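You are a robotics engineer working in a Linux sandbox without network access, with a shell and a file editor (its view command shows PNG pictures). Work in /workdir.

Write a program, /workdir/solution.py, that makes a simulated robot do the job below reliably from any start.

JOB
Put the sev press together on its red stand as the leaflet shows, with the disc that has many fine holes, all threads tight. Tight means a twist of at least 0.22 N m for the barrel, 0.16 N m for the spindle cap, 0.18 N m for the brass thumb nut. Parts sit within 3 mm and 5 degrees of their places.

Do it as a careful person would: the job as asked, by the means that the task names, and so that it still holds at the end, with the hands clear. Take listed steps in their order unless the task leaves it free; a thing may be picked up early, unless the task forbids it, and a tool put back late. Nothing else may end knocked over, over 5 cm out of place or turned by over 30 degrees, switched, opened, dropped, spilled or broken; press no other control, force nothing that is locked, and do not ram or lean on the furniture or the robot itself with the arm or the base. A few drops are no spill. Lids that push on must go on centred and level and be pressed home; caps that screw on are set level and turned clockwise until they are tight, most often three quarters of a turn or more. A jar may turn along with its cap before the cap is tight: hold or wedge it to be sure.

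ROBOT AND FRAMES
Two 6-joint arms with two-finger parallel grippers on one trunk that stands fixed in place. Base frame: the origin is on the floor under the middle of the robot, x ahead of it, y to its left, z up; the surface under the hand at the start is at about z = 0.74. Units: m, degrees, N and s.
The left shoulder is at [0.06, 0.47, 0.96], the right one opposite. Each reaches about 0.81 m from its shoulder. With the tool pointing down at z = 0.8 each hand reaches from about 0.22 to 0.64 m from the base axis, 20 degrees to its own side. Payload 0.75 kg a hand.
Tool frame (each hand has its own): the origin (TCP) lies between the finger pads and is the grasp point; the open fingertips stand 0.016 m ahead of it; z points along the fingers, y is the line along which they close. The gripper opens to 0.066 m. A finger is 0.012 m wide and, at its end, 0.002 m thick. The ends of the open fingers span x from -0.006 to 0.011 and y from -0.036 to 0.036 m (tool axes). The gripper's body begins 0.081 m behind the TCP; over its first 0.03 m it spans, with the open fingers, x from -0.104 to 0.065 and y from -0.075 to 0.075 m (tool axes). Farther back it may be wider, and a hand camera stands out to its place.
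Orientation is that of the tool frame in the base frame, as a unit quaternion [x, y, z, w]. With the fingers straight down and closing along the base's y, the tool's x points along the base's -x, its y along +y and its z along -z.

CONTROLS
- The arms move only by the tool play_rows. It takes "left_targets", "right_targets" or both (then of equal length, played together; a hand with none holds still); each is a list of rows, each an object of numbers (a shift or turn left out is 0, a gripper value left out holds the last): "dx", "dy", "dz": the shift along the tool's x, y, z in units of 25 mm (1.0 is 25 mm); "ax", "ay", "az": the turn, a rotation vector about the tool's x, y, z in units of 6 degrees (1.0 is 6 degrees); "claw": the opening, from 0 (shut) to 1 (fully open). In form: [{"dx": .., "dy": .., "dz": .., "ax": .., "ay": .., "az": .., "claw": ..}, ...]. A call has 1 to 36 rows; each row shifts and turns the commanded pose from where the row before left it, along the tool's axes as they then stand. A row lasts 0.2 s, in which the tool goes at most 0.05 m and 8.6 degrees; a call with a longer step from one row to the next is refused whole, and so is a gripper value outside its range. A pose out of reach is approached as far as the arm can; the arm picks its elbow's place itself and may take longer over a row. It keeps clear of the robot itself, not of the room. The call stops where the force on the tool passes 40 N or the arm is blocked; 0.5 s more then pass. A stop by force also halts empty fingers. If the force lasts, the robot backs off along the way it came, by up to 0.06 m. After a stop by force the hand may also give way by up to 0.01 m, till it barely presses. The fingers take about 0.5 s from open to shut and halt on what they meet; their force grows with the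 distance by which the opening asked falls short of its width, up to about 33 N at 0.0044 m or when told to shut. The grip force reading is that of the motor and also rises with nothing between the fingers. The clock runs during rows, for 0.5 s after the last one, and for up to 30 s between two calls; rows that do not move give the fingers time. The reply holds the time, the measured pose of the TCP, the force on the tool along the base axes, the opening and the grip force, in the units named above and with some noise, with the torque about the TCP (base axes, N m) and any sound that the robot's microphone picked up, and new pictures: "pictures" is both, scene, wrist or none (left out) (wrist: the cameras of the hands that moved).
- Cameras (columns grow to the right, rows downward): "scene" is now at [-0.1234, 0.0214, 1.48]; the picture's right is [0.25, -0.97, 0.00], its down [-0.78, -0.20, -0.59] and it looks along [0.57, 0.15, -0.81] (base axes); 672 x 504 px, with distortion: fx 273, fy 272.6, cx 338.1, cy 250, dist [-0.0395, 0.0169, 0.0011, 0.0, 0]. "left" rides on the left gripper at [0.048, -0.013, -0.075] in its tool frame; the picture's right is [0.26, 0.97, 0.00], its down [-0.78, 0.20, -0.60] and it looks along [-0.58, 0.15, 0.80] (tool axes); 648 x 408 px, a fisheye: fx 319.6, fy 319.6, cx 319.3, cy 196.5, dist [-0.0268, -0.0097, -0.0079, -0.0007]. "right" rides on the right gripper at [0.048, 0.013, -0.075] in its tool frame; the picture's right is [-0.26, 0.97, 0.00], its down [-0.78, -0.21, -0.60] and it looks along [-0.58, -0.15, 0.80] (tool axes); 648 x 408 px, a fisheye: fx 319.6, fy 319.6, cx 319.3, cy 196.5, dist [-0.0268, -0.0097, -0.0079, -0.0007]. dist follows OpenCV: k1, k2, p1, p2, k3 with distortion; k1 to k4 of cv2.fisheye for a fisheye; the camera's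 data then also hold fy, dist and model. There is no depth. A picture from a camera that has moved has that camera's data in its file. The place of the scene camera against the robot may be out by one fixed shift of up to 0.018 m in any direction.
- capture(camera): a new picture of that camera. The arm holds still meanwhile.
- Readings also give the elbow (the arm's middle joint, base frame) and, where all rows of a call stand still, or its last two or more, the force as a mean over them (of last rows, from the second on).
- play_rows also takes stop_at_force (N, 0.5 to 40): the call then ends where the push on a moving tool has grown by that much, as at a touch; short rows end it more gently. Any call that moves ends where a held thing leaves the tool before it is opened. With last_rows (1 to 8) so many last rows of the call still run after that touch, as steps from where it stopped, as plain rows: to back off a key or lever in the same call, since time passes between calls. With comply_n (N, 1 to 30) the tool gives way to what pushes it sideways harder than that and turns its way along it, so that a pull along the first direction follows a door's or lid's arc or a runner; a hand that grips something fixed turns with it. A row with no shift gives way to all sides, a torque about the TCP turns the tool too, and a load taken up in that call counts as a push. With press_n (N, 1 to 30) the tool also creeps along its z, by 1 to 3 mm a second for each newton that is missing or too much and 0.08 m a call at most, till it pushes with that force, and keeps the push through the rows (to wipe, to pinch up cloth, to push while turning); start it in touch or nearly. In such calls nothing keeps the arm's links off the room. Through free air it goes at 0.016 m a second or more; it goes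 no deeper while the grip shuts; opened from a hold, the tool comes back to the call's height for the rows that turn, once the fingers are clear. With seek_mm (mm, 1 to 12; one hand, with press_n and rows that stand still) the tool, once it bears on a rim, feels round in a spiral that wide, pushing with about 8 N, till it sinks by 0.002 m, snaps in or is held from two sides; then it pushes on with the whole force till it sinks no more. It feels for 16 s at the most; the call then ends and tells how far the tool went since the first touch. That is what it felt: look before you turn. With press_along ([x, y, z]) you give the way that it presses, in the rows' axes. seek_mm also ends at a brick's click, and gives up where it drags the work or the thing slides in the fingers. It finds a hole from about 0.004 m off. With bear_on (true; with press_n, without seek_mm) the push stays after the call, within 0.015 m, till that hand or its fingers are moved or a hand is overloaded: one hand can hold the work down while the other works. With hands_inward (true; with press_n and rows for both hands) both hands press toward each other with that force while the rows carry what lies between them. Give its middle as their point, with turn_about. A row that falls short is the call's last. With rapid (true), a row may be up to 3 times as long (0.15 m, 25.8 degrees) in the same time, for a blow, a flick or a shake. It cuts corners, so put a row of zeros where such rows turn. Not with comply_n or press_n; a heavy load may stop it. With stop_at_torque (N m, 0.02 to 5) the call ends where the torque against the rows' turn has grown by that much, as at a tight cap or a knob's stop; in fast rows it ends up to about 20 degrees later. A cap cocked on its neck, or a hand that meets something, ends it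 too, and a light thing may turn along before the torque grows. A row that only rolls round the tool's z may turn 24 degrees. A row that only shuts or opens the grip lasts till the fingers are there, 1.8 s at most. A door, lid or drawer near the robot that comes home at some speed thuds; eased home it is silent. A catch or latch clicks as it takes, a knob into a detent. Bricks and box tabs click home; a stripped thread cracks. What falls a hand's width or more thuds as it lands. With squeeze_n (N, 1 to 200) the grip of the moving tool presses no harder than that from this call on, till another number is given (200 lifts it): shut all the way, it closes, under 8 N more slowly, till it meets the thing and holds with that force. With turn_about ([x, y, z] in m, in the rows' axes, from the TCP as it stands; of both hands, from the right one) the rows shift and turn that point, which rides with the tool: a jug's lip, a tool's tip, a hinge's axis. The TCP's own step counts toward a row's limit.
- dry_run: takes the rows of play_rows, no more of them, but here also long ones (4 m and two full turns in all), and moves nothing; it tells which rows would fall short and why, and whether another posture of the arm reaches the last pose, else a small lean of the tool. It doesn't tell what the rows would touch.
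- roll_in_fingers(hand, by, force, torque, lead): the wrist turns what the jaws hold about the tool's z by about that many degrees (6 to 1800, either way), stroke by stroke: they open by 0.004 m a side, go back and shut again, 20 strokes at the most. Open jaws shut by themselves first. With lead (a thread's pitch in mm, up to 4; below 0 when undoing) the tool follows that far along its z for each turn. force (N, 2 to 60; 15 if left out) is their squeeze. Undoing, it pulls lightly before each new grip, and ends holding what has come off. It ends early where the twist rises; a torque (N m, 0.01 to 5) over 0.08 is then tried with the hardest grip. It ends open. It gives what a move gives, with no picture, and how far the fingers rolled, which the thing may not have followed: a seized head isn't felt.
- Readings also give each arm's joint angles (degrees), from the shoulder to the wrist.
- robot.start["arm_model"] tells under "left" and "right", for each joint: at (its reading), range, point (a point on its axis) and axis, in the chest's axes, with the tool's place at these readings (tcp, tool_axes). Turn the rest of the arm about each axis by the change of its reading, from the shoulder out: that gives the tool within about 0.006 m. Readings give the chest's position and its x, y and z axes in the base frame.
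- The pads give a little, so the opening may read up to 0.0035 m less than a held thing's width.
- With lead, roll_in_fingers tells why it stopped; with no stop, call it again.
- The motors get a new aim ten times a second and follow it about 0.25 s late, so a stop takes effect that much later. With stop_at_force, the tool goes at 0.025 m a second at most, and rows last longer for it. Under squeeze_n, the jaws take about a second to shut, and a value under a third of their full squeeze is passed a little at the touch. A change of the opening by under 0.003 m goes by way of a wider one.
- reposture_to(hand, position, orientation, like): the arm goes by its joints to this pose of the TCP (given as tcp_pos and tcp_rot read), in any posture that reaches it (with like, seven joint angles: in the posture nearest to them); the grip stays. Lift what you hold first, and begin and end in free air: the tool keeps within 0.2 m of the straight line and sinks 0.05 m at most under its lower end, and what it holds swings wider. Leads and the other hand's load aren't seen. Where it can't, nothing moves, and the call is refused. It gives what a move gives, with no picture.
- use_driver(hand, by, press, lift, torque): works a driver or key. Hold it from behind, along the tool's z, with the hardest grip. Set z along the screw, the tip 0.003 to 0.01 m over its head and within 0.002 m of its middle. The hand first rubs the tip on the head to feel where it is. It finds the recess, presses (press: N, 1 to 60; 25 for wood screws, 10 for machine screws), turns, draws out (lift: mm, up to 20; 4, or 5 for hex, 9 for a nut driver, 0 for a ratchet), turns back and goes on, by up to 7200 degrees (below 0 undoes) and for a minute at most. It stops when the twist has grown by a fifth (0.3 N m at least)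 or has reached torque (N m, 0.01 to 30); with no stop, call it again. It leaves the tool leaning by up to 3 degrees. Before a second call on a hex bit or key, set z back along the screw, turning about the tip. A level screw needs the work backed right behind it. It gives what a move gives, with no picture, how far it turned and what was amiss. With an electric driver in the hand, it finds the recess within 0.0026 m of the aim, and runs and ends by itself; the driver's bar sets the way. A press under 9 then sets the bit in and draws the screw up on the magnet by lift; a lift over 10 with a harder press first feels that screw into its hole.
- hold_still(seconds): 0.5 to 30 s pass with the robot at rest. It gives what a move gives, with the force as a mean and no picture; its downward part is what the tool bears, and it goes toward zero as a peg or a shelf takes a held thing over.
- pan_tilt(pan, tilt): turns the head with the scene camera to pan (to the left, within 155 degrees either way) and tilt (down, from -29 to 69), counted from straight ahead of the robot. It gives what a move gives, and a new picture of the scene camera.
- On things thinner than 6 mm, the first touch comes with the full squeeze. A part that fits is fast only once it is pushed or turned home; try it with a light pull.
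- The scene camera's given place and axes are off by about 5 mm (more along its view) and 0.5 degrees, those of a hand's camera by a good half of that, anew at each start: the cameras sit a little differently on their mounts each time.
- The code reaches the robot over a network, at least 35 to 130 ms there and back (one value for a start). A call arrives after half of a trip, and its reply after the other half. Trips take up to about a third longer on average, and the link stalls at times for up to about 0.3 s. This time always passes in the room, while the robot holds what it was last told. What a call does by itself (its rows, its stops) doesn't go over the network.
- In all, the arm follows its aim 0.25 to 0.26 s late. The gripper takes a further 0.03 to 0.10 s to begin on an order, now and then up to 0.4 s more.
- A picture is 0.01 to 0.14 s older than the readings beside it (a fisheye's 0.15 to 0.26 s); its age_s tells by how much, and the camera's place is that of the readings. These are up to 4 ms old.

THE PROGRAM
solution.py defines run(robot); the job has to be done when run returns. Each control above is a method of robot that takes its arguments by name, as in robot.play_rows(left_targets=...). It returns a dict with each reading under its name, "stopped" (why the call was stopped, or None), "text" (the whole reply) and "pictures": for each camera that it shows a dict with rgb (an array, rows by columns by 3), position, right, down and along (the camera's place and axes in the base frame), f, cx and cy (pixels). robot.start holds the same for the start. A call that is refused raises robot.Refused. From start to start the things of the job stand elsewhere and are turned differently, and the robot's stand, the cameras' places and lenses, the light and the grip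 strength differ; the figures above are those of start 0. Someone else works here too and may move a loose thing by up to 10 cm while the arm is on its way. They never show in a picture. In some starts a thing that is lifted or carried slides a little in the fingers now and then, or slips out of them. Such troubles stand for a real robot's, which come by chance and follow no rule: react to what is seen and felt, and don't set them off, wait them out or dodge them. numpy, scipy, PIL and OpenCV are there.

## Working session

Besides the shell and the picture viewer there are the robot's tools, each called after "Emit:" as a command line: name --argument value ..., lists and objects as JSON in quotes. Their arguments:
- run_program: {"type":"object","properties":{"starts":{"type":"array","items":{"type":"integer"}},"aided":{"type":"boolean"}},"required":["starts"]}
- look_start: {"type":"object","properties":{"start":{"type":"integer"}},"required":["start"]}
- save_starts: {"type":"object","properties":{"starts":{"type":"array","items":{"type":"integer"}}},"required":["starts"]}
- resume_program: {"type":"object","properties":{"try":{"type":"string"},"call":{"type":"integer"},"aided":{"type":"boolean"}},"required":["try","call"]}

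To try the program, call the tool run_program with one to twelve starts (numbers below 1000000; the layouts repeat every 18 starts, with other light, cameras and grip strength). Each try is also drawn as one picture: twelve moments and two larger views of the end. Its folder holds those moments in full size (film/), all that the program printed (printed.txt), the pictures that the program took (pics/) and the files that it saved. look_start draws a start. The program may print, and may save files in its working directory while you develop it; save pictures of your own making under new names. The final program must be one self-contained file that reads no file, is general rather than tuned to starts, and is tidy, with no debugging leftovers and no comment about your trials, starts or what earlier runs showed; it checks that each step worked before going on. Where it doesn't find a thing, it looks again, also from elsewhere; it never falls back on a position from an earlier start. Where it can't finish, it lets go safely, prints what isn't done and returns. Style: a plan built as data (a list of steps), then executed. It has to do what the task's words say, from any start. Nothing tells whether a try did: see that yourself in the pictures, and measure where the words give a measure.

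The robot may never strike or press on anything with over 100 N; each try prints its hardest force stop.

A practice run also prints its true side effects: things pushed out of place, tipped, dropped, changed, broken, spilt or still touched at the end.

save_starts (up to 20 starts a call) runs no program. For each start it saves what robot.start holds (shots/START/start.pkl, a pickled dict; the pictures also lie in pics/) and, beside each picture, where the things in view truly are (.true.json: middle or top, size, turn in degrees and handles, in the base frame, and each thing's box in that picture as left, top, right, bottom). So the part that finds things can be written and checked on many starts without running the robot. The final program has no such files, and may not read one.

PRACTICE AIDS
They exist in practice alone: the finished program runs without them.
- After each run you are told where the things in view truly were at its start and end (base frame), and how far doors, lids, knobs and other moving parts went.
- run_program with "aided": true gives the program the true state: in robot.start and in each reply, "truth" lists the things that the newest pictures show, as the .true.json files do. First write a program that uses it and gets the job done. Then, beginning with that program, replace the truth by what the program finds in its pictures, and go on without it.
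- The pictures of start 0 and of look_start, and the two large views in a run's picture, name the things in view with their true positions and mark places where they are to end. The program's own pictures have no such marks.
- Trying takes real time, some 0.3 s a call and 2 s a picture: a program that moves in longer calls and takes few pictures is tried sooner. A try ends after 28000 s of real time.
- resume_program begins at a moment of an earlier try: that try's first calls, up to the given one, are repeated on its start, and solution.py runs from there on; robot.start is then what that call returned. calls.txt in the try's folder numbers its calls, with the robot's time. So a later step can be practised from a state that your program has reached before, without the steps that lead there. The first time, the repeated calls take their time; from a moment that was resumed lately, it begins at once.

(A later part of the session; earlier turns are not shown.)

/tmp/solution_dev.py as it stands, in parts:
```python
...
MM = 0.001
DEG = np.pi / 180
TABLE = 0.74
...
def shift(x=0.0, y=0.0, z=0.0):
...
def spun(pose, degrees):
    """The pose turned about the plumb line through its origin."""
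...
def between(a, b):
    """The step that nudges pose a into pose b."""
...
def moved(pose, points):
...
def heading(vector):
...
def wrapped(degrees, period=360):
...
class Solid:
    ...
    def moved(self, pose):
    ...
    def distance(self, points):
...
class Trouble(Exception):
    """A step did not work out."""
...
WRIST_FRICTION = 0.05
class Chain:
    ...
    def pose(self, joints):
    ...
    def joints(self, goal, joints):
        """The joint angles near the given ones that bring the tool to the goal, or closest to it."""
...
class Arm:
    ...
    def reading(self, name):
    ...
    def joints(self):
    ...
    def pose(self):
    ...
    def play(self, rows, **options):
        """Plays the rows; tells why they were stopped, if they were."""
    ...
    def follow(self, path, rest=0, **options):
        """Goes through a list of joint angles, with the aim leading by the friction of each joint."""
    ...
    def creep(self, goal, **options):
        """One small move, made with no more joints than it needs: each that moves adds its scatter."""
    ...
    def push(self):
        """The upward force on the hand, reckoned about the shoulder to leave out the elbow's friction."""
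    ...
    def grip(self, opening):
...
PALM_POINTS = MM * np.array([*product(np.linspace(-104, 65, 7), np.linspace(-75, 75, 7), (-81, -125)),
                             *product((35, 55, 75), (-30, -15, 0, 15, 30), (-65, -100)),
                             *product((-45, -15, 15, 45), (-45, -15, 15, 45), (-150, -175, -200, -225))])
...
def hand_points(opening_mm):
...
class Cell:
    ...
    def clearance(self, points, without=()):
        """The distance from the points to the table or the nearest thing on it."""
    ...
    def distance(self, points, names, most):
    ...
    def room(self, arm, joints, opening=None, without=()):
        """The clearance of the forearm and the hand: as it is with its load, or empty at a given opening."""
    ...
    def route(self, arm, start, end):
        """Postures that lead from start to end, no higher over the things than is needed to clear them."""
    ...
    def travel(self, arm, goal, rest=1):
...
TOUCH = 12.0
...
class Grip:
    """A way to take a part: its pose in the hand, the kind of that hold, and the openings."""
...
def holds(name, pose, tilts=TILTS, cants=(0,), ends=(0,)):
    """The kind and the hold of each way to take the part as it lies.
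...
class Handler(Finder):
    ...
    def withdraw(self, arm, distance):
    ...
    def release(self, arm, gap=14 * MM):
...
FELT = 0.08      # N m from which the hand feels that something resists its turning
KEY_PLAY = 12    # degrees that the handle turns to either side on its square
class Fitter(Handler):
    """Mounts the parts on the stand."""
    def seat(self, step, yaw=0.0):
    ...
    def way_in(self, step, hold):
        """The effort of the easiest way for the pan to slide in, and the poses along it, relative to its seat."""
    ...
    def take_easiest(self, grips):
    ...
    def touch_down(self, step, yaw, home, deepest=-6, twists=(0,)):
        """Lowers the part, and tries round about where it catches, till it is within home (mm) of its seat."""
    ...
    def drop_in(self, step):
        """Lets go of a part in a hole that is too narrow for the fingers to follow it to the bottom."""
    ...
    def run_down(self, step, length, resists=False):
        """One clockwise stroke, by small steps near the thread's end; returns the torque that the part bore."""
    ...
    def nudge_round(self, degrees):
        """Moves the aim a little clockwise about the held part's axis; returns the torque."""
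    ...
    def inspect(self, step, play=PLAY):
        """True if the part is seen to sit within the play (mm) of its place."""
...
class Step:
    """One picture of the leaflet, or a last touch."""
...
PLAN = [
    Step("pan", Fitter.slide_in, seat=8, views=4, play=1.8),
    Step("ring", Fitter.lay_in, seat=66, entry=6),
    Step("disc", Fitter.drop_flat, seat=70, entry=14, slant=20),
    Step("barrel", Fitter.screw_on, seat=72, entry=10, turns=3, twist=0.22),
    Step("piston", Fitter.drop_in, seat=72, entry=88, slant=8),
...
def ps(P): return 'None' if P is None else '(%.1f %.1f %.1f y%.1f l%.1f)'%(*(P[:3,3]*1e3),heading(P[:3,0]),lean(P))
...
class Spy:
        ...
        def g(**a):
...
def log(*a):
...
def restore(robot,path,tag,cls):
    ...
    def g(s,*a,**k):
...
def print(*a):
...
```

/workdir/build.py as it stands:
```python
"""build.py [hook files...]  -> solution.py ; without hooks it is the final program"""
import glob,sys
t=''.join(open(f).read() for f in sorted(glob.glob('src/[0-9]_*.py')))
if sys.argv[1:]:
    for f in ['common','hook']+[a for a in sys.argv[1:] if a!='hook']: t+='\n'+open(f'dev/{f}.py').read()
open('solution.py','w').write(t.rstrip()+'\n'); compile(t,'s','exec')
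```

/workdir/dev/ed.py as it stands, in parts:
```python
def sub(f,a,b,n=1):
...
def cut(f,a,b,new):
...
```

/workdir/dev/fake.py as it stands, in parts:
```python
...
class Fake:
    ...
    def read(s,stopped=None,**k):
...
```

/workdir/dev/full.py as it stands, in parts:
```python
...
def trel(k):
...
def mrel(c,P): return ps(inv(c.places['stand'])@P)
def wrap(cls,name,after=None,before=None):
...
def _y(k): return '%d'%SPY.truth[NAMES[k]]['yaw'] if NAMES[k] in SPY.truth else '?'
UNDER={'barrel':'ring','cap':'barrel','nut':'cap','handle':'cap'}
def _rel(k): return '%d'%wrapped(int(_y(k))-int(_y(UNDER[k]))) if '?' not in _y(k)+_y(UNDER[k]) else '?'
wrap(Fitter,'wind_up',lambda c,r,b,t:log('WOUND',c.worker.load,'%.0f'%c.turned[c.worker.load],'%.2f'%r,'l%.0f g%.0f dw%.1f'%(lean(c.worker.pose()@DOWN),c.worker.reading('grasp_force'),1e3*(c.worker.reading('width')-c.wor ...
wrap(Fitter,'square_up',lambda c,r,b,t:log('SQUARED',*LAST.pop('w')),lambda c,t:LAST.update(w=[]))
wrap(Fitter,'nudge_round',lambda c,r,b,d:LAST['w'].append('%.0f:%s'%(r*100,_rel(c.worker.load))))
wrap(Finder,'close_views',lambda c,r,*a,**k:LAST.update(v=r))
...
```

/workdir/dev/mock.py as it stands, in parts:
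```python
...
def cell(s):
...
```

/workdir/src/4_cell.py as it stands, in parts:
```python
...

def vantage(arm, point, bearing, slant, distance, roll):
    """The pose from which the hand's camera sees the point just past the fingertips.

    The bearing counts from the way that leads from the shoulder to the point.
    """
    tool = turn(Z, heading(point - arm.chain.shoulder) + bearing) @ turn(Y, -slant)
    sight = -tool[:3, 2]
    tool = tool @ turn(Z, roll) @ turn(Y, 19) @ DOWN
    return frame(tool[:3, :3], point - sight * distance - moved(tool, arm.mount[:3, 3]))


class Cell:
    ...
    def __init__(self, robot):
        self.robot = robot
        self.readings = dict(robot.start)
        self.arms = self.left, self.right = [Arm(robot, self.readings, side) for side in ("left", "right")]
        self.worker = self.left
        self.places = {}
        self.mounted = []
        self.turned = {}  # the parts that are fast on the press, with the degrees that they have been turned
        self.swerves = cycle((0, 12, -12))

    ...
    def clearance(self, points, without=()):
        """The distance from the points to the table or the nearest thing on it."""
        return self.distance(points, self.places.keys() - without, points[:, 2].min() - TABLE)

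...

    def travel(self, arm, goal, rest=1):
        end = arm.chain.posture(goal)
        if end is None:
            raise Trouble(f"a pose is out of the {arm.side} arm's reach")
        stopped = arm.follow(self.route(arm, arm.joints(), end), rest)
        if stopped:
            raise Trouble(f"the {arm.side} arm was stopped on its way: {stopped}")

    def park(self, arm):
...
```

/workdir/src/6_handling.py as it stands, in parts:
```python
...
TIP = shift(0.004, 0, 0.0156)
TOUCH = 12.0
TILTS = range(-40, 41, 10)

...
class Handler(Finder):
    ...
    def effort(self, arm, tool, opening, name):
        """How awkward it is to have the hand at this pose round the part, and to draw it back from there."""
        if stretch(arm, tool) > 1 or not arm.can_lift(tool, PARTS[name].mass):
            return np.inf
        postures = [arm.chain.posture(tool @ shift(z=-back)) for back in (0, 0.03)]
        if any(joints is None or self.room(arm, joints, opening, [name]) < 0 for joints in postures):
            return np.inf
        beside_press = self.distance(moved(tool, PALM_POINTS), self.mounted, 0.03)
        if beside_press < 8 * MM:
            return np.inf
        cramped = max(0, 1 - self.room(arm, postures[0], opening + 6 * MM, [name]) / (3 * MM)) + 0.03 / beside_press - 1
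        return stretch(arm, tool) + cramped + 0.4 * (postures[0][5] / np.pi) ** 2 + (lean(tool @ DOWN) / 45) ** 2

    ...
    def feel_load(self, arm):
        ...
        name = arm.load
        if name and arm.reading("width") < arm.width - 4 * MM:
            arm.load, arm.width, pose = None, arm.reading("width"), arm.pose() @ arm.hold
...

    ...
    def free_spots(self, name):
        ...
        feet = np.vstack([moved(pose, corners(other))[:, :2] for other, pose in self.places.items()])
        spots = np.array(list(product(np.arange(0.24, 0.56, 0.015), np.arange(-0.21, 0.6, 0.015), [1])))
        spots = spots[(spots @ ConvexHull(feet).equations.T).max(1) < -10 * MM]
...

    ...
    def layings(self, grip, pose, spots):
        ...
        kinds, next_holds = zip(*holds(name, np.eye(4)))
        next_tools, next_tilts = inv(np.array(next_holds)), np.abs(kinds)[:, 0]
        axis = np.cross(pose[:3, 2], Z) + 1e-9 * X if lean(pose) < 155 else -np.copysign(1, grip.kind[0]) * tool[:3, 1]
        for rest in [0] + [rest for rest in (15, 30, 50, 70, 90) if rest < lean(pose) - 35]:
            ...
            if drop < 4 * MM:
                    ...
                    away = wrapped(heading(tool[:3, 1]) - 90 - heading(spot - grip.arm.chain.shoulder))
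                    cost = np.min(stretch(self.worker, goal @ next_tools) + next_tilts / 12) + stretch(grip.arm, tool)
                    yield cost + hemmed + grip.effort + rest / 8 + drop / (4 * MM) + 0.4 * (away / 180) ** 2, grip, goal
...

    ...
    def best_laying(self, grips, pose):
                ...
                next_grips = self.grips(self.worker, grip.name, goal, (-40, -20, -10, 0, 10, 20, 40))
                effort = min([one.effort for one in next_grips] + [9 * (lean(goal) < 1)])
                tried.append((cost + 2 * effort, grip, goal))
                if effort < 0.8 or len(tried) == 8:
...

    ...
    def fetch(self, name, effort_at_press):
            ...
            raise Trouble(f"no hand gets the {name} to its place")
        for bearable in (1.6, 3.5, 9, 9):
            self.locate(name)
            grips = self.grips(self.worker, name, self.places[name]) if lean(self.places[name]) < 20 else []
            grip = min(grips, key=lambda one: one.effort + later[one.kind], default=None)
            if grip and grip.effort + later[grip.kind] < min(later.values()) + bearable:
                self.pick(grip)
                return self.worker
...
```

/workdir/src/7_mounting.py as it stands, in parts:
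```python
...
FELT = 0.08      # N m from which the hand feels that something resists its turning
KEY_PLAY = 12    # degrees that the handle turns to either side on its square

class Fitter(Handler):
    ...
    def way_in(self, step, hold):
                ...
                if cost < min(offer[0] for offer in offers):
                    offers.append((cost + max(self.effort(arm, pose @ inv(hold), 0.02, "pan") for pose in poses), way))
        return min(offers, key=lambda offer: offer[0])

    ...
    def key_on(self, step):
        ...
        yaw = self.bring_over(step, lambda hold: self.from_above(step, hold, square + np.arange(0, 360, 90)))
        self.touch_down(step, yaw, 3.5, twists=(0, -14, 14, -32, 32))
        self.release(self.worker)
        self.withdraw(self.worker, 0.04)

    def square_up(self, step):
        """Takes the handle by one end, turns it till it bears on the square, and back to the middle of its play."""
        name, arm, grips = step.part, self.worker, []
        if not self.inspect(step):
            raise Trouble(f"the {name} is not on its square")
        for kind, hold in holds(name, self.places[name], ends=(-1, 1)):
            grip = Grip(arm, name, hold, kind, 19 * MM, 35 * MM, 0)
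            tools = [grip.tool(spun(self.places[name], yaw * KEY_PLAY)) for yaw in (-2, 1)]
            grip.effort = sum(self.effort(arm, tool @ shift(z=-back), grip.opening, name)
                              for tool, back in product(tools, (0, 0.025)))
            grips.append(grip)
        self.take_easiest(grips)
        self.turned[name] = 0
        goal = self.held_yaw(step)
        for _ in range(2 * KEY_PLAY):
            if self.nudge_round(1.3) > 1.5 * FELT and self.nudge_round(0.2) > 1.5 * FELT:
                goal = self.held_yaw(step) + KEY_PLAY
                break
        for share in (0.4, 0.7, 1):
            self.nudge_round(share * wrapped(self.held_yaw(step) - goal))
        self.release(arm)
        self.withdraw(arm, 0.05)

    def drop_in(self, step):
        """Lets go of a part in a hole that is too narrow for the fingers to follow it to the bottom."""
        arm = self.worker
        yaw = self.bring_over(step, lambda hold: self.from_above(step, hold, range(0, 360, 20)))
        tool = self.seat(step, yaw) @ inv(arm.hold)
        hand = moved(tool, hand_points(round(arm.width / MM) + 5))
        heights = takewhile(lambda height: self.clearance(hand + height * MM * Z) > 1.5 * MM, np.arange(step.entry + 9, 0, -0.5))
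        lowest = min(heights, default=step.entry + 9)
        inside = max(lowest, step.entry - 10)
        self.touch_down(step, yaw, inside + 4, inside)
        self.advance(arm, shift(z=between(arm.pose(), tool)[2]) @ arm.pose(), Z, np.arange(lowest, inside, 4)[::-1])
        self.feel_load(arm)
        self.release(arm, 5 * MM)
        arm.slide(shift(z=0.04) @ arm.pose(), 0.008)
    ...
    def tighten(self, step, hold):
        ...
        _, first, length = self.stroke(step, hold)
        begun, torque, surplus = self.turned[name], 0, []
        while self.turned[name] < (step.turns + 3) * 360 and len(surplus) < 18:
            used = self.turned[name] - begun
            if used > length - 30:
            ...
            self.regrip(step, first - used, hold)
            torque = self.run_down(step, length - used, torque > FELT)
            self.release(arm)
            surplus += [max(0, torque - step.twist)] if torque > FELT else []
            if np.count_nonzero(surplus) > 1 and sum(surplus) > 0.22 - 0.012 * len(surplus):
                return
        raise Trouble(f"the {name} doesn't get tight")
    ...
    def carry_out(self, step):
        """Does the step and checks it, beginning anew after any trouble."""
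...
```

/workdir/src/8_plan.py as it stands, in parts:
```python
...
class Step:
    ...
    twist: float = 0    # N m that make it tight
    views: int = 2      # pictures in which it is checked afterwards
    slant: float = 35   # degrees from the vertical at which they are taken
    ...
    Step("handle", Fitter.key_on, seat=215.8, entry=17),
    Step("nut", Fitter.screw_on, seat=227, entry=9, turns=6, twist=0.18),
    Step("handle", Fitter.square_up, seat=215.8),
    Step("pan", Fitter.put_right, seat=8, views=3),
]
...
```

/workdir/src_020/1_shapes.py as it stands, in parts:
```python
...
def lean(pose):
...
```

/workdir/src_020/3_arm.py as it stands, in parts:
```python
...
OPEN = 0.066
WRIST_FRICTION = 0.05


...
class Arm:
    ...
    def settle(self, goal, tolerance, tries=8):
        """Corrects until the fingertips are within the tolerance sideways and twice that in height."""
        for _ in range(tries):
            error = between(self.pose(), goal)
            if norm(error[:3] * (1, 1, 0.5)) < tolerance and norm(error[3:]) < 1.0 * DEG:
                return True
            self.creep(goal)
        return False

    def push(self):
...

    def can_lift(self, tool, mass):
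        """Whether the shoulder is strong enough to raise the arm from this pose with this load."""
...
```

```bash
cd /workdir && cp -r src src_021 && cat > /tmp/e1.py <<'E'
exec(open('/workdir/dev/ed.py').read())
A,C,H,M,P=['src/%s.py'%n for n in('3_arm','4_cell','6_handling','7_mounting','8_plan')]
sub(H,"TOUCH = 12.0\n","")
sub(A,"WRIST_FRICTION = 0.05\n","WRIST_FRICTION = 0.05  # N m\nTOUCH = 12.0           # N from which a push on the hand is more than the joints' friction\n")
sub(A,'''        """Corrects until the fingertips are within the tolerance sideways and twice that in height."""
        for _ in range(tries):
            error = between(self.pose(), goal)
            if norm(error[:3] * (1, 1, 0.5)) < tolerance and norm(error[3:]) < 1.0 * DEG:
                return True
            self.creep(goal)
        return False
''','''        """Corrects till the fingertips are within the tolerance sideways and twice that in height, or bear on something."""
        for _ in range(tries):
            error = between(self.pose(), goal)
            if norm(error[:3] * (1, 1, 0.5)) < tolerance and norm(error[3:]) < DEG:
                return
            if self.creep(goal) or self.push() > 1.5 * TOUCH and error[2] < 0:
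                return
''')
sub(A,'''    def can_lift(self''','''    def slipped(self):
        return self.load and self.reading("width") < self.width - 4 * MM

    def can_lift(self''')
sub(H,'''        if name and arm.reading("width") < arm.width - 4 * MM:''','''        if arm.slipped():''')
sub(C,'''def vantage(''','''def off_base(points):
    """The distance from the points to the plate on which the robot's trunk stands."""
    return np.maximum(points[:, 0] - 0.19, points[:, 2] - 0.82).min()


def vantage(''')
sub(C,'''        """The distance from the points to the table or the nearest thing on it."""
        return self.distance(points, self.places.keys() - without, points[:, 2].min() - TABLE)''',
'''        """The distance from the points to the robot's base, the table or the nearest thing on it."""
        return self.distance(points, self.places.keys() - without, min(points[:, 2].min() - TABLE, off_base(points)))''')
sub(C,'''        stopped = arm.follow(self.route(arm, arm.joints(), end), rest)
        if stopped:
            raise Trouble(f"the {arm.side} arm was stopped on its way: {stopped}")
''','''        path = self.route(arm, arm.joints(), end)
        stage = 4 if arm.load == "cap" else len(path)  # if the cap slips, its spindle is caught and no move is stopped
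        while path:
            stopped, path = arm.follow(path[:stage], rest=len(path) <= stage), path[stage:]
            if stopped or arm.slipped():
                raise Trouble(f"the {arm.side} arm was stopped on its way: {stopped or 'its load slipped'}")
''')
sub(C,"def travel(self, arm, goal, rest=1):","def travel(self, arm, goal):")
sub(H,'''        beside_press = self.distance(moved(tool, PALM_POINTS), self.mounted, 0.03)
        if beside_press < 8 * MM:
            return np.inf
        cramped = max(0, 1 - self.room(arm, postures[0], opening + 6 * MM, [name]) / (3 * MM)) + 0.03 / beside_press - 1
''','''        beside_base = off_base(moved(tool, hand_points(round(opening / MM)))) - 8 * MM
        beside = self.distance(moved(tool, PALM_POINTS), self.mounted, min(beside_base, 0.03))
        if beside < 8 * MM:
            return np.inf
        cramped = max(0, 1 - self.room(arm, postures[0], opening + 6 * MM, [name]) / (3 * MM)) + 0.03 / beside - 1
''')
sub(H,"np.arange(0.24, 0.56, 0.015)","np.arange(0.285, 0.56, 0.015)")
sub(M,'''                    offers.append((cost + max(self.effort(arm, pose @ inv(hold), 0.02, "pan") for pose in poses), way))
''','''                    efforts = [self.effort(arm, pose @ inv(hold), 0.02, "pan") for pose in [*poses, self.seat(step)]]
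                    offers.append((cost + max(efforts), way))
''')
sub(M,"KEY_PLAY = 12    # degrees that the handle turns to either side on its square","KEY_PLAY = 12    # degrees that the hand turns the handle to either side on its square")
cut(M,"        self.touch_down(step, yaw, 3.5, twists=(0, -14, 14, -32, 32))","    def drop_in(",'''        self.touch_down(step, yaw, 3.5, twists=(0, -14, 14, -32, 32))
        self.turned[step.part] = 0
        self.feel_square()
        self.centre_on_square()

    def off_square(self, pose):
        """By how many degrees a handle at this pose is turned from the middle of its play."""
        return wrapped(heading(pose[:3, 0]) - heading(self.places["cap"][:3, 0]), 90)

    def feel_square(self):
        """Turns the held handle till it bears on the spindle's square, which tells better than pictures how that stands."""
        arm = self.worker
        for _ in range(2 * KEY_PLAY):
            if self.nudge_round(1.5) > 2 * FELT and self.nudge_round(0.2) > 2 * FELT:
                self.places["cap"] = spun(self.places["cap"], self.off_square(arm.pose() @ arm.hold) + KEY_PLAY)
                return

    def centre_on_square(self):
        """Turns the held handle to the middle of its play, with too little force to undo a thread, and lets go."""
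        arm = self.worker
        for _ in range(2 * KEY_PLAY):
            off = self.off_square(arm.pose() @ arm.hold)
            if abs(off) < 1 or np.sign(off) * (self.nudge_round(np.clip(off, -2, 2)) + WRIST_FRICTION) > 3 * FELT:
                break
        self.release(arm)
        self.withdraw(arm, 0.05)

    def square_up(self, step):
        """Takes the handle by one end and sets it straight, if it has crept round under the loose nut."""
        name, arm, grips = step.part, self.worker, []
        if not self.inspect(step):
            raise Trouble(f"the {name} is not on its square")
        off = self.off_square(self.places[name])
        if abs(off) > 2.5:
            for kind, hold in holds(name, self.places[name], ends=(-1, 1)):
                tools = [spun(self.places[name], yaw) @ inv(hold) @ shift(z=-back) for yaw, back in product((0, -off), (0, 0.025))]
                effort = sum(self.effort(arm, tool, 35 * MM, name) for tool in tools)
                grips += [Grip(arm, name, hold, kind, 19 * MM, 35 * MM, effort)] if effort < np.inf else []
        if grips:
            self.take_easiest(grips)
            self.turned[name] = 0
            self.centre_on_square()

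''')
sub(M,'''        begun, torque, surplus = self.turned[name], 0, []
''','''        begun, torque, surplus = self.turned[name], 0, []
        last = step.turns * 360 - step.loose if step.loose else np.inf
''')
sub(M,'''            torque = self.run_down(step, length - used, torque > FELT)
''','''            torque = self.run_down(step, min(length - used, last - self.turned[name]), torque > FELT)
''')
sub(M,'''            if np.count_nonzero(surplus) > 1 and sum(surplus) > 0.22 - 0.012 * len(surplus):
''','''            tight = np.count_nonzero(surplus) > 1 and sum(surplus) > 0.22 - 0.012 * len(surplus)
            if tight or self.turned[name] > last - 30:
''')
sub(P,'''    views: int = 2 ''','''    loose: float = 0    # degrees short of the thread's end at which it is left for now, if it is
    views: int = 2 ''')
sub(P,'''    Step("nut", Fitter.screw_on, seat=227, entry=9, turns=6, twist=0.18),
    Step("handle", Fitter.square_up, seat=215.8),
''','''    Step("nut", Fitter.screw_on, seat=227, entry=9, turns=6, twist=0.18, loose=120),
    Step("handle", Fitter.square_up, seat=215.8),
    Step("nut", Fitter.screw_on, seat=227, entry=9, turns=6, twist=0.18),
''')
E
python3 /tmp/e1.py; grep -n "settle(" src/*.py | grep -E "if |= arm|return"; grep -n "travel(" src/*.py | grep -v "def " | cut -c1-150; grep -n "self.turned" src/*.py | cut -c1-170; cat dev/ed.py; ls dev
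```

```text
src/4_cell.py:115:            self.travel(arm, rest)
src/4_cell.py:129:                self.travel(arm, pose)
src/6_handling.py:114:        self.travel(grip.arm, grip.tool(self.places[grip.name]) @ shift(z=-tallness(grip.name)))
src/6_handling.py:268:        self.travel(arm, shift(z=0.03) @ goal @ inv(arm.hold))
src/7_mounting.py:107:            self.travel(self.worker, tool())
src/7_mounting.py:237:        self.travel(arm, shift(z=0.04) @ tool)
src/7_mounting.py:274:        self.travel(arm, arm.chain.within_reach(tool @ shift(z=-tallness(name))))
src/4_cell.py:47:        self.turned = {}  # the parts that are fast on the press, with the degrees that they have been turned
src/6_handling.py:314:        if arm.load and arm.load not in self.turned:
src/7_mounting.py:169:        self.turned[step.part] = 0
src/7_mounting.py:208:            self.turned[name] = 0
src/7_mounting.py:265:        if name not in self.turned:
src/7_mounting.py:267:            self.turned[name] = 0
src/7_mounting.py:283:        return shift(z=THREAD * max(0, 1 - self.turned[step.part] / (step.turns * 360))) @ self.seat(step, yaw)
src/7_mounting.py:301:        begun, torque, surplus = self.turned[name], 0, []
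src/7_mounting.py:303:        while self.turned[name] < (step.turns + 3) * 360 and len(surplus) < 18:
src/7_mounting.py:304:            used = self.turned[name] - begun
src/7_mounting.py:308:                begun, used = self.turned[name], 0
src/7_mounting.py:310:            torque = self.run_down(step, min(length - used, last - self.turned[name]), torque > FELT)
src/7_mounting.py:314:            if tight or self.turned[name] > last - 30:
src/7_mounting.py:324:        end = self.turned[name] + length
src/7_mounting.py:326:            free, yaw = step.turns * 360 - 60 - self.turned[name], self.held_yaw(step)
src/7_mounting.py:327:            if end - self.turned[name] < (8 if free > 10 else 30):
src/7_mounting.py:329:            if (resists or self.twist(step, min(np.clip(free, 10, 60), end - self.turned[name]))
src/7_mounting.py:332:            self.turned[name] += wrapped(yaw - self.held_yaw(step))
src/7_mounting.py:404:            self.turned.pop(step.part, None)
def sub(f,a,b,n=1):
    t=open(f).read(); assert a in t,(f,a); open(f,'w').write(t.replace(a,b) if n==0 else t.replace(a,b,n))
def cut(f,a,b,new):
    t=open(f).read(); i=t.index(a); j=t.index(b,i+1) if b else len(t); open(f,'w').write(t[:i]+new+t[j:])
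L.py
a1.py
a2.py
a3.py
a4.py
a5.py
a6.py
a7.py
a8.py
a9.py
b1.py
b2.py
ba.pkl
ba.py
base0.py
common.py
dims.py
dims2.py
dims3.py
e1.py
e2.py
e3.py
e4.py
e5.py
ed.py
f1.py
f2.py
fake.py
full.py
g1.py
h1.py
hook.py
hreg.py
inhand.py
kin.py
leaf.py
lg.sh
lib0.py
m2.py
m3.py
mock.py
mont.py
moves.py
reg.py
regsum.py
show.py
standT.pkl
standT2.pkl
tw.py
v0.py
wedge.py
wound.py
x.py
```

```bash
cd /workdir && cat > /tmp/e2.py <<'E'
exec(open('/workdir/dev/ed.py').read())
M='src/7_mounting.py'
sub(M,"        self.turned[step.part] = 0\n        self.feel_square()","        self.feel_square()")
F='dev/full.py'
cut(F,"wrap(Fitter,'square_up'","wrap(Fitter,'nudge_round'",'''wrap(Fitter,'feel_square',lambda c,r,b:log('FEEL',*LAST.pop('w'),'cap',mrel(c,c.places['cap']),trel('cap')),lambda c:LAST.update(w=[]))
wrap(Fitter,'centre_on_square',lambda c,r,b:log('CENTRED',*LAST.pop('w'),'end',_rel('handle'),_rel('cap')),lambda c:LAST.update(w=[_rel('cap')]))
''')
sub(F,"wrapped(int(_y(k))-int(_y(UNDER[k])))","wrapped(int(_y(k))-int(_y(UNDER[k])),90 if k=='handle' else 360)")
E
python3 /tmp/e2.py; cat > dev/mkfrom.sh <<'E'
#!/bin/bash
# mkfrom.sh RUN TAG first last : hook that restores the state and runs PLAN[first:last]
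cat > /workdir/dev/from.py <<F
def _run(robot):
    c=restore(robot,'$1',$2,Fitter)
    for step in PLAN[$3:$4]: c.carry_out(step)
F
cd /workdir; python3 build.py full from
E
export OPENBLAS_NUM_THREADS=1; python3 build.py; (python3 dev/mock.py 1 13 10 17 > /tmp/m1.txt &  python3 dev/mock.py 0 2 3 4 > /tmp/m2.txt; wait); cat /tmp/m1.txt /tmp/m2.txt | cut -c1-330; grep MARK runs/021_start71/log.txt
```

```text
1 50s  | pan L10/.2 =3.1 w35,60 | ring L-20/.9 =.2 | disc L0/.0 =.0 | barrel R0/.0 >(.36,-.11,l0) L-30/.6 =4.0 112 | piston R-40/1.0 >(.50,.09,l0) L-10/.2 =.0 | cap R-10/.1 >(.36,-.11,l0) L-20/1.2 =3.2 142 | handle R0/.0 >(.36,-.09,l0) L-20/1.2 =.2 | nut R0/.0 >(.41,-.09,l0) L-46/2.3 >(.47,.28,l0) L0/.0 =1.5 300
13 48s  | pan L0/.1 =2.6 w-35,-30 | ring L-20/.3 =.2 | disc L0/.0 =.0 | barrel R-10/.1 >(.42,-.03,l0) L-20/.3 =3.2 142 | piston L-40/1.5 >(.50,.49,l0) L0/.0 =.0 | cap R-30/.7 >(.42,-.03,l0) L-10/.8 =2.3 193 | handle L20/2.7 >(.47,.43,l0) L0/.0 =.0 | nut L40/.9 >(.46,.43,l90) L40/.8 >(.53,.48,l0) L0/.0 =1.5 300
10 44s  | pan L0/.1 =2.3 w0,85 | ring L10/.1 =.0 | disc L0/.0 =.0 | barrel R-20/.2 >(.42,-.00,l0) L-10/.4 =2.3 193 | piston R-30/.5 >(.42,.01,l0) L-10/.2 =.0 | cap L-40/1.4 >(.51,.51,l0) L0/.0 =1.5 300 | handle L0/1.5 >(.48,.42,l0) L0/.0 =.0 | nut L-40/1.1 >(.48,.42,l0) L0/.0 =1.5 300
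17 40s  | pan L0/.1 =2.0 w0,85 | ring L-20/.3 =.2 | disc L0/.0 =.0 | barrel R-30/.7 >(.42,-.02,l0) L-10/.6 =2.3 193 | piston L-10/.5 =.0 | cap R-20/.2 >(.42,-.00,l0) L-10/.3 =2.3 193 | handle R0/.8 >(.45,-.05,l50) R-10/.2 >(.42,-.03,l0) L-20/.5 =.2 | nut L-20/.8 >(.56,.52,l0) L0/.1 =1.5 300
0 34s  | pan L0/.1 =1.3 w0,0 | ring L0/.0 =.0 | disc L0/.0 =.0 | barrel L-10/.6 =2.3 193 | piston L-20/.6 =.2 | cap R-30/.9 >(.44,.06,l0) L0/.3 =1.5 300 | handle L-10/2.1 >(.50,.52,l0) L0/.0 =.1 | nut R-10/.1 >(.36,.01,l0) L0/.1 =1.5 300
2 27s noleaf | pan L0/.2 =1.5 w0,0 | ring L-10/.1 =.1 | disc L-10/.0 =.1 | barrel R-20/.3 >(.39,.04,l0) L-10/.0 =2.7 165 | piston R-30/.6 >(.39,.04,l0) L-20/.2 =.2 | cap R-20/.2 >(.39,.04,l0) L-20/.2 =3.2 142 | handle R-20/.3 >(.39,.03,l0) L-20/.4 =.4 | nut R-20/.2 >(.39,.03,l0) L-20/.2 =4.3 105
3 36s noleaf | pan L0/.3 =1.5 w0,0 | ring L-10/.1 =.2 | disc L-10/.1 =.2 | barrel R-20/.2 >(.32,.09,l0) L-20/.2 =3.2 142 | piston R-20/.2 >(.32,.09,l0) L-20/.2 =.2 | cap R-20/.4 >(.32,.09,l0) L-20/.3 =3.3 135 | handle R-20/.4 >(.32,.09,l0) L-20/.4 =.4 | nut L-30/.6 =4.3 105
4 40s  | pan L0/.0 >(.34,.03,l0) L-10/.2 >(.30,.04,l0) L0/.4 >(.30,.04,l0) L0/.4 >(.30,.04,l0) FAIL the pan can't be taken so that it goes into the press | ring L-30/1.0 =.5 | disc L-10/.1 =.4 | barrel L-20/.2 =3.8 120 | piston R-20/.2 >(.32,.06,l0) L-20/.2 =.3 | cap R-10/.1 >(.32,.03,l0) L-20/.2 =4.3 105 | handle L-40/1.3 =.9 |
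38 102s MARK cal0
61 145s MARK cal
113 271s MARK pan
203 443s MARK ring
238 496s MARK disc
386 780s MARK barrel
436 851s MARK piston
590 1158s MARK cap
738 1400s MARK handle
909 1778s MARK nut
934 1826s MARK handle
946 1860s MARK pan
```

```bash
cd /workdir && cat > /tmp/p1.py <<'E'
__name__='x'
exec(open('/workdir/dev/mock.py').read())
for s in map(int,sys.argv[1:]):
    c=cell(s); st=PLAN[0]
    later={k:c.way_in(st,h) for k,h in dict(holds('pan',np.eye(4))).items()}
    print(s,ps(c.places['stand']),'later',{k:'%.1f/%.0f'%(v[0],heading(v[1][0][:3,0])) for k,v in later.items() if v[0]<np.inf},'grips',{g.kind:round(float(g.effort),1) for g in c.grips(c.left,'pan',c.places['pan']) if later[g.kind][0]<np.inf})
E
export OPENBLAS_NUM_THREADS=1; (python3 /tmp/p1.py 0 1 2 3 4 5 6 7 8 > /tmp/m1.txt &  python3 /tmp/p1.py 9 10 11 12 13 14 15 16 17 > /tmp/m2.txt; wait); cat /tmp/m1.txt /tmp/m2.txt | tr -d "'" | sed 's/, /,/g; s/: /:/g' | cut -c1-330
```

```text
0 (491.0 263.0 740.0 y169.0 l0.0) later {(-40,0):2.1/0,(-30,0):1.8/0,(-20,0):1.5/0,(-10,0):1.3/0,(0,0):1.3/0,(10,0):2.0/0,(-10,1):3.0/0,(0,1):2.8/0,(10,1):2.8/0,(20,1):2.9/0,(30,1):3.1/0,(40,1):3.5/0} grips {(0,1):0.1,(10,1):0.1,(0,0):0.1,(10,0):0.1,(-10,1):0.2,(-10,0):0.2,(20,1):0.2,(-20,0):0.4,(30,1):0.5,(-30,0):0.6,(-40,0):1.
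1 (341.0 71.0 740.0 y-61.0 l0.0) later {(0,0):4.6/60,(10,0):3.1/60,(-10,1):4.2/60,(0,1):4.5/85} grips {(0,1):0.0,(-10,1):0.1,(0,0):0.2,(10,0):0.2}
2 (520.0 144.0 740.0 y-92.0 l0.0) later {(-40,0):2.9/0,(-30,0):2.1/0,(-20,0):1.8/0,(-10,0):1.6/0,(0,0):1.5/0,(10,0):2.4/0,(-10,1):3.6/0,(0,1):3.3/0,(10,1):3.3/0,(20,1):4.0/60,(30,1):4.2/60,(40,1):4.7/60} grips {(0,1):0.0,(10,1):0.1,(-10,1):0.1,(0,0):0.2,(10,0):0.2,(20,1):0.2,(-10,0):0.2,(-20,0):0.4,(30,1):0.6,(-30,0):0.8,(-40,0)
3 (474.0 69.0 740.0 y-131.0 l0.0) later {(-20,0):2.0/30,(-10,0):1.5/0,(0,0):1.5/0,(10,0):2.5/0} grips {(0,0):0.3,(10,0):0.3,(-10,0):0.3,(-20,0):0.6}
4 (486.0 62.0 740.0 y-2.0 l0.0) later {} grips {}
5 (427.0 194.0 740.0 y-90.0 l0.0) later {(-40,0):6.0/85,(-30,0):4.5/85,(-20,0):3.1/85,(-10,0):2.2/-60,(0,0):1.7/0,(10,0):2.5/0,(-10,1):3.7/0,(0,1):3.5/0,(10,1):3.9/0,(20,1):6.1/0} grips {(0,1):0.0,(10,1):0.1,(-10,1):0.1,(0,0):0.2,(10,0):0.2,(20,1):0.2,(-10,0):0.3,(-20,0):0.4,(-30,0):0.7,(-40,0):1.1}
6 (484.0 169.0 740.0 y-117.0 l0.0) later {(-10,0):1.0/0,(0,0):0.9/0,(10,0):1.7/0,(10,1):2.8/0} grips {(10,1):0.1,(0,0):0.3,(10,0):0.3,(-10,0):0.3}
7 (442.0 215.0 740.0 y-85.0 l0.0) later {} grips {}
8 (440.0 168.0 740.0 y-111.0 l0.0) later {(-10,0):1.4/0,(0,0):0.9/0,(10,0):1.7/0,(-10,1):3.0/0,(0,1):2.7/0,(10,1):2.8/0} grips {(0,1):0.0,(-10,1):0.1,(0,0):0.3,(10,0):0.4,(10,1):0.4,(-10,0):0.4}
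9 (393.0 104.0 740.0 y178.0 l0.0) later {(-40,0):2.8/0,(-30,0):2.4/0,(-20,0):2.1/0,(-10,0):2.0/0,(0,0):1.9/0,(10,0):2.7/0,(-10,1):3.8/0,(0,1):3.5/0,(10,1):3.5/0,(20,1):3.6/0,(30,1):3.8/0,(40,1):4.2/0} grips {(0,0):0.1,(10,0):0.1,(0,1):0.1,(10,1):0.1,(-10,0):0.2,(-10,1):0.2,(20,1):0.3,(-20,0):0.3,(30,1):0.5,(-30,0):0.6,(40,1):0.8
10 (442.0 197.0 740.0 y86.0 l0.0) later {(-10,0):2.7/85,(0,0):2.3/85,(10,0):3.1/-60,(-10,1):3.9/85,(0,1):3.9/85,(10,1):4.5/85} grips {(0,1):0.1,(0,0):0.1,(10,1):0.1,(10,0):0.1,(-10,1):0.2,(-10,0):0.2}
11 (478.0 68.0 740.0 y-100.0 l0.0) later {(-40,0):4.9/60,(-30,0):3.8/60,(-20,0):2.6/-85,(-10,0):1.9/-30,(0,0):1.5/0,(10,0):2.6/0,(-10,1):3.7/0,(0,1):3.3/0,(10,1):3.3/0,(20,1):4.4/-85} grips {(0,1):0.0,(-10,1):0.1,(10,1):0.2,(0,0):0.3,(10,0):0.4,(-10,0):0.5}
12 (428.0 60.0 740.0 y-93.0 l0.0) later {(-20,0):3.6/85,(-10,0):2.1/0,(0,0):1.5/0,(10,0):2.4/0,(-10,1):3.5/0,(0,1):3.3/0,(10,1):3.7/0,(20,1):5.9/0} grips {(0,1):0.0,(10,1):0.1,(-10,1):0.1,(20,1):0.2,(0,0):0.3,(10,0):0.3,(-10,0):0.4,(-20,0):0.5}
13 (373.0 169.0 740.0 y17.0 l0.0) later {(-20,0):3.2/-60,(-10,0):2.7/-60,(0,0):2.6/-30,(10,0):2.7/0,(-10,1):3.4/0,(0,1):3.9/-30,(10,1):4.1/-85,(20,1):4.6/-60} grips {(0,1):0.1,(10,1):0.1,(0,0):0.1,(10,0):0.1,(-10,1):0.2,(-10,0):0.2,(20,1):0.2,(-20,0):0.4}
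14 (473.0 180.0 740.0 y-174.0 l0.0) later {(-40,0):1.9/0,(-30,0):1.5/0,(-20,0):1.2/0,(-10,0):1.0/0,(0,0):1.0/0,(10,0):1.7/0,(-10,1):2.9/0,(0,1):2.6/0,(10,1):2.6/0,(20,1):2.7/0,(30,1):2.9/0,(40,1):3.2/0} grips {(0,1):0.1,(10,1):0.1,(0,0):0.1,(-10,1):0.1,(10,0):0.1,(-10,0):0.2,(20,1):0.2,(-20,0):0.4,(30,1):0.5,(-30,0):0.7,(40,1):0
15 (363.0 216.0 740.0 y39.0 l0.0) later {(10,0):2.6/-30,(-10,1):2.9/0,(0,1):3.3/0,(10,1):3.6/-60,(20,1):3.8/-85,(30,1):4.5/-85} grips {(0,1):0.0,(10,1):0.1,(-10,1):0.1,(10,0):0.2,(20,1):0.2}
16 (376.0 222.0 740.0 y-120.0 l0.0) later {(0,0):1.5/-60,(10,0):2.0/-30} grips {(0,0):0.1,(10,0):0.1}
17 (444.0 196.0 740.0 y92.0 l0.0) later {(-10,0):2.4/85,(0,0):2.0/85,(10,0):2.6/60,(-10,1):3.6/60,(0,1):3.5/85,(10,1):4.0/85} grips {(0,1):0.1,(0,0):0.1,(10,1):0.1,(10,0):0.1,(-10,1):0.2,(-10,0):0.2}
```

```bash
cd /workdir && grep -H "PICK.* pan\|LAY.* pan\|MEASURE pan" runs/0{1[4-9],2*}_start{22,40,58,4}/log.txt 2>/dev/null | cut -c6-150; cat > /tmp/p2.py <<'E'
__name__='x'
exec(open('/workdir/dev/mock.py').read())
for s in map(int,sys.argv[1:]):
  c=cell(s); st=PLAN[0]
  for c.worker in c.arms:
    later={k:c.way_in(st,h) for k,h in dict(holds('pan',np.eye(4))).items()}
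    print(s,c.worker.side,'later',{k:'%.1f/%.0f'%(v[0],heading(v[1][0][:3,0])) for k,v in later.items() if v[0]<np.inf},'grips',{g.kind:round(float(g.effort),1) for g in c.grips(c.worker,'pan',c.places['pan'])})
  print({k:'%.1f'%(1e3*c.clearance(moved(c.seat(st)@inv(h),hand_points(20)),['pan'])) for k,h in dict(holds('pan',np.eye(4),range(-25,26,5))).items()})
E
export OPENBLAS_NUM_THREADS=1; python3 /tmp/p2.py 4 | tr -d "'" | sed 's/, /,/g; s/: /:/g'; grep -h "PICK.* pan" runs/01[6-9]*/log.txt runs/02*/log.txt | awk '{print $4,$7,$8}' | sort | uniq -c
```

```text
018_start40/log.txt:67 201s PICK left pan tilt (0, 1) eff 0.00 open 32 (478.2 323.8 747.2 y91.1 l0.0)
018_start40/log.txt:86 263s PICK left pan tilt (0, 1) eff 0.00 open 32 (432.5 365.6 747.3 y90.4 l0.0)
018_start40/log.txt:100 283s LAY left pan (350.4 27.0 740.0 y-59.6 l0.0)
018_start40/log.txt:115 310s PICK right pan tilt (-20, 0) eff 0.23 open 32 (349.3 25.0 740.5 y-59.2 l0.0)
018_start40/log.txt:162 398s MEASURE pan 0.68/85 (1.8 -0.3 6.6 y-1.0 l0.0) true (0.8 -0.5 8.0 y-0.0 t0) 
018_start40/log.txt:172 417s MEASURE pan 0.69/88 (1.1 -0.1 6.7 y-0.5 l0.0) true (0.8 -0.5 8.0 y-0.0 t0) 
018_start40/log.txt:172 417s PICK right pan tilt (-30, 0) eff 0.73 open 32 (491.4 58.2 746.5 y-2.3 l0.0)
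018_start40/log.txt:204 469s MEASURE pan 0.69/89 (1.1 0.2 6.8 y-0.6 l0.0) true (-0.6 0.5 8.0 y1.0 t0) 
4 left later {} grips {(0,1):0.0,(-10,1):0.1,(-20,1):0.2,(0,0):0.3,(10,0):0.4,(-10,0):0.4,(20,0):0.5,(10,1):0.6,(-20,0):1.0}
4 right later {(-40,0):2.5/0,(-30,0):2.2/0,(-20,0):2.4/0,(20,1):4.0/0,(30,1):4.4/0,(40,1):5.1/0} grips {}
{(-25,0):12.9,(-20,0):13.4,(-15,0):13.9,(-10,0):12.8,(-5,0):8.6,(0,0):5.1,(5,0):3.1,(10,0):0.7,(15,0):-2.0,(20,0):-1.0,(25,0):-2.6,(-25,1):-1.2,(-20,1):-2.9,(-15,1):-0.5,(-10,1):2.4,(-5,1):6.2,(0,1):10.2,(5,1):14.0,(10,1):14.2,(15,1):13.9,(20,1):13.6,(25,1):13.3}
      4 left (-10, 1)
     30 left (0, 0)
     13 left (0, 1)
      2 left (10, 0)
      1 left (20, 0)
      1 right (-20, 0)
      1 right (-30, 0)
```

```bash
cd /workdir && cat > /tmp/e3.py <<'E'
exec(open('/workdir/dev/ed.py').read())
A,C,H,M,P=['src/%s.py'%n for n in('3_arm','4_cell','6_handling','7_mounting','8_plan')]
sub(C,'''        self.swerves = cycle''','''        self.drawbacks = defaultdict(float)  # by part and kind of hold: how much worse than the best it is at the press
        self.swerves = cycle''')
sub(H,'''        next_tools, next_tilts = inv(np.array(next_holds)), np.abs(kinds)[:, 0]
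''','''        next_tools = inv(np.array(next_holds))
        drawbacks = [abs(kind[0]) / 16 + self.drawbacks[name, kind] / 2 for kind in kinds]
''')
sub(H,"goal @ next_tools) + next_tilts / 12)","goal @ next_tools) + drawbacks)")
sub(H,'''                effort = min([one.effort for one in next_grips] + [9 * (lean(goal) < 1)])
''','''                efforts = [one.effort for one in next_grips if self.drawbacks[one.name, one.kind] < 5]
                effort = min(efforts + [9 * (lean(goal) < 1)])
''')
sub(H,'''        for bearable in (1.6, 3.5, 9, 9):
''','''        self.drawbacks.update({(name, kind): min(later[kind] - min(later.values()), 20) for kind in kinds})
        for bearable in (1.6, 3.5, 9, 9):
''')
sub(H,'''            grip = min(grips, key=lambda one: one.effort + later[one.kind], default=None)
            if grip and grip.effort + later[grip.kind] < min(later.values()) + bearable:
''','''            grip = min(grips, key=lambda one: one.effort + later[one.kind], default=None)
            if grip and grip.effort + self.drawbacks[name, grip.kind] < bearable:
''')
E
python3 /tmp/e3.py; sed -n 1,22p src/1_shapes.py
```

```text
"""Puts the sev press together on its red stand, in the order of the leaflet.

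Things are found by fitting the edges of their known shapes to the pictures.
Poses are 4 x 4 matrices; shapes are written in millimetres, all else is in metres.
"""
from collections.abc import Callable
from contextlib import suppress
from dataclasses import dataclass
from functools import lru_cache
from itertools import cycle, product, takewhile

import cv2
import numpy as np
from numpy.linalg import inv, norm
from scipy.spatial import ConvexHull
from scipy.spatial.transform import Rotation

MM = 0.001
DEG = np.pi / 180
TABLE = 0.74
X, Y, Z = np.eye(3)
```

```bash
cd /workdir && sed -i 's/^from collections.abc import Callable/from collections import defaultdict\nfrom collections.abc import Callable/' src/1_shapes.py; export OPENBLAS_NUM_THREADS=1; python3 build.py; (python3 dev/mock.py 4 0 1 2 3 5 6 7 8 > /tmp/m1.txt &  python3 dev/mock.py 9 10 11 12 13 14 15 16 17 > /tmp/m2.txt; wait); cat /tmp/m1.txt /tmp/m2.txt | sed 's/,l0)/)/g; s/ | \(...\)[a-z]* /|\1 /g' | cut -c1-360
```

```text
4 41s |pan L-10/.1 >(.29,.04) R-20/.8 =2.4 w35,0|rin L-30/1.0 =.5|dis L-10/.1 =.4|bar L-20/.2 =3.8 120|pis R-20/.2 >(.32,.06) L-20/.2 =.3|cap R-10/.1 >(.32,.03) L-20/.2 =4.3 105|han L-40/1.3 =.9|nut R-10/.1 >(.32,-.00) L-30/.5 =5.0 90
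0 37s |pan L0/.1 =1.3 w0,0|rin L0/.0 =.0|dis L0/.0 =.0|bar L-10/.6 =2.3 193|pis L-20/.6 =.2|cap R-30/.9 >(.44,.06) L0/.3 =1.5 300|han L-10/2.1 >(.50,.52) L0/.0 =.1|nut R-10/.1 >(.36,.01) L0/.1 =1.5 300
1 50s |pan L10/.2 =3.1 w35,60|rin L-20/.9 =.2|dis L0/.0 =.0|bar R0/.0 >(.36,-.09) L-20/.6 =3.2 142|pis R0/.0 >(.39,-.09) L-20/.9 =.2|cap R-10/.1 >(.36,-.11) L-20/1.2 =3.2 142|han R0/.0 >(.44,-.09) L-40/3.6 >(.45,.31) L-10/.1 =.0|nut R0/.0 >(.36,-.09) L-20/1.1 =3.2 142
2 30s noleaf|pan L0/.2 =1.5 w0,0|rin L-10/.1 =.1|dis L-10/.0 =.1|bar R-20/.3 >(.39,.04) L-10/.0 =2.7 165|pis R-30/.6 >(.39,.04) L-20/.2 =.2|cap R-20/.2 >(.39,.04) L-20/.2 =3.2 142|han R-20/.3 >(.39,.03) L-20/.4 =.4|nut R-10/.0 >(.41,-.03) L-20/.3 =4.3 105
3 36s noleaf|pan L0/.3 =1.5 w0,0|rin L-10/.1 =.2|dis L-10/.1 =.2|bar R-20/.2 >(.32,.09) L-20/.2 =3.2 142|pis R-20/.2 >(.32,.09) L-20/.2 =.2|cap R-20/.4 >(.32,.09) L-20/.3 =3.3 135|han R-20/.4 >(.32,.09) L-20/.4 =.4|nut L-30/.6 =4.3 105
5 38s |pan L0/.2 =1.7 w0,0|rin L0/.1 =.0|dis L0/.0 =.0|bar R-30/.6 >(.32,-.05) L0/.7 =1.5 300|pis L-20/.2 =.2|cap R0/.0 >(.33,-.03) L0/.5 =1.5 300|han R0/.0 >(.35,-.03) L0/.7 =.0|nut L-20/2.1 >(.56,.42) L0/.0 =1.5 300
6 33s |pan L0/.3 =.9 w0,0|rin L0/.1 =.0|dis L0/.0 =.0|bar L-10/.6 =2.3 193|pis L-30/.9 =.4|cap R-20/.2 >(.42,-.00) L-10/.3 =2.3 193|han L-10/.1 =.1|nut R-20/.2 >(.35,.07) L0/.0 =1.5 300
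7 28s |pan FAIL no hand gets the pan to its place|rin L-20/.8 =.2|dis L0/.0 =.0|bar L0/.0 =1.5 300|pis R-10/.1 >(.42,-.02) L-20/.2 =.2|cap R-20/.2 >(.44,.01) L-10/.3 =2.3 193|han L-10/.4 =.1|nut R0/.0 >(.30,-.03) L0/.3 =1.5 300
8 43s |pan L0/.3 =.9 w0,0|rin L-20/.7 =.2|dis L0/.0 =.0|bar L-30/.5 >(.51,.39) L0/.0 =1.5 300|pis R-10/.0 >(.42,-.03) L-20/.3 =.2|cap R-10/.1 >(.42,-.03) L-10/.8 =2.3 193|han L-20/.4 =.2|nut R-30/.6 >(.42,-.00) L-10/.3 =2.3 193
9 51s |pan L0/.1 =1.9 w-35,0|rin L-40/1.3 >(.50,.40) L0/.0 =.0|dis L0/.0 =.0|bar R-20/.4 >(.38,-.02) L0/.9 =1.5 300|pis L-10/.8 =.0|cap R0/.0 >(.42,-.11) L-30/1.1 >(.50,.37) L0/.0 =1.5 300|han L-10/.1 =.1|nut R10/.1 >(.32,-.03) L0/.4 =1.5 300
10 46s |pan L0/.1 =2.3 w0,85|rin L10/.1 =.0|dis L0/.0 =.0|bar R-20/.2 >(.42,-.00) L-10/.4 =2.3 193|pis R-30/.5 >(.42,.01) L-10/.2 =.0|cap L-40/1.4 >(.51,.51) L0/.0 =1.5 300|han L0/1.5 >(.48,.42) L0/.0 =.0|nut L-40/1.1 >(.48,.42) L0/.0 =1.5 300
11 58s |pan L0/.3 =1.5 w0,0|rin L-10/.1 =.2|dis L-10/.1 =.2|bar R-20/.2 >(.42,-.09) L-40/.9 >(.50,.39) L-20/.2 =3.3 135|pis R0/.0 >(.42,-.11) L-30/1.0 =.4|cap R0/.0 >(.42,-.11) L-30/1.0 =4.0 112|han R0/.1 >(.42,-.09) L40/1.4 =1.0|nut L-10/.1 >(.48,.30) L-30/.6 =4.3 105
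12 40s |pan L0/.3 =1.5 w0,0|rin L-10/.2 =.1|dis L-10/.1 =.1|bar R-10/.0 >(.28,-.02) L0/.1 =1.5 300|pis R0/.0 >(.28,-.02) L-10/.1 =.2|cap R0/.0 >(.28,-.00) L0/1.1 =1.5 300|han R0/.4 >(.28,-.02) L-10/.6 =.7|nut L-20/.7 =3.8 120
13 49s |pan L0/.1 =2.6 w-35,-30|rin L-20/.3 =.2|dis L0/.0 =.0|bar R-10/.1 >(.42,-.03) L-20/.3 =3.2 142|pis L-40/1.5 >(.50,.49) L0/.0 =.0|cap R-30/.7 >(.42,-.02) L-10/.5 =2.3 193|han L20/2.7 >(.47,.43) L0/.0 =.0|nut L40/.9 >(.46,.43,l90) L40/.8 >(.53,.48) L0/.0 =1.5 300
14 31s |pan L0/.1 =1.0 w0,0|rin L-20/.3 =.2|dis L0/.0 =.0|bar L-40/.9 >(.56,.33) L0/.0 =1.5 300|pis R-20/.3 >(.44,-.02) L-20/.3 =.2|cap R-20/.2 >(.44,-.00) L-10/.5 =2.3 193|han L-10/.3 =.1|nut L0/.1 =1.5 300
15 50s |pan L10/.2 =2.6 w0,-30|rin L0/.0 =.0|dis L0/.0 =.0|bar R-10/.0 >(.36,-.00) L0/.4 =1.5 300|pis R-20/.4 >(.38,.01) L-10/.0 =.0|cap L-30/.6 >(.56,.51) L0/.0 =1.5 300|han L0/.2 =.0|nut R0/.0 >(.28,-.03) L0/.7 =1.5 300
16 45s |pan L0/.1 =1.5 w0,-60|rin R30/1.0 >(.33,-.06) L-10/.6 =.1|dis L0/.0 =.0|bar R0/.0 >(.32,-.05) L0/.7 =1.5 300|pis L-10/.3 =.1|cap R-10/.0 >(.32,-.05) L-10/.3 =2.3 193|han L-10/.4 =.1|nut R0/.0 >(.30,-.03) L0/.9 =1.5 300
17 38s |pan L0/.1 =2.0 w0,85|rin L-20/.3 =.2|dis L0/.0 =.0|bar R-30/.7 >(.42,-.00) L-10/.4 =2.3 193|pis L-10/.5 =.0|cap R-20/.2 >(.42,-.00) L-10/.3 =2.3 193|han R0/.8 >(.45,-.05,l50) R-10/.2 >(.42,-.03) L-20/.5 =.2|nut L-20/.8 >(.56,.52) L0/.1 =1.5 300
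```

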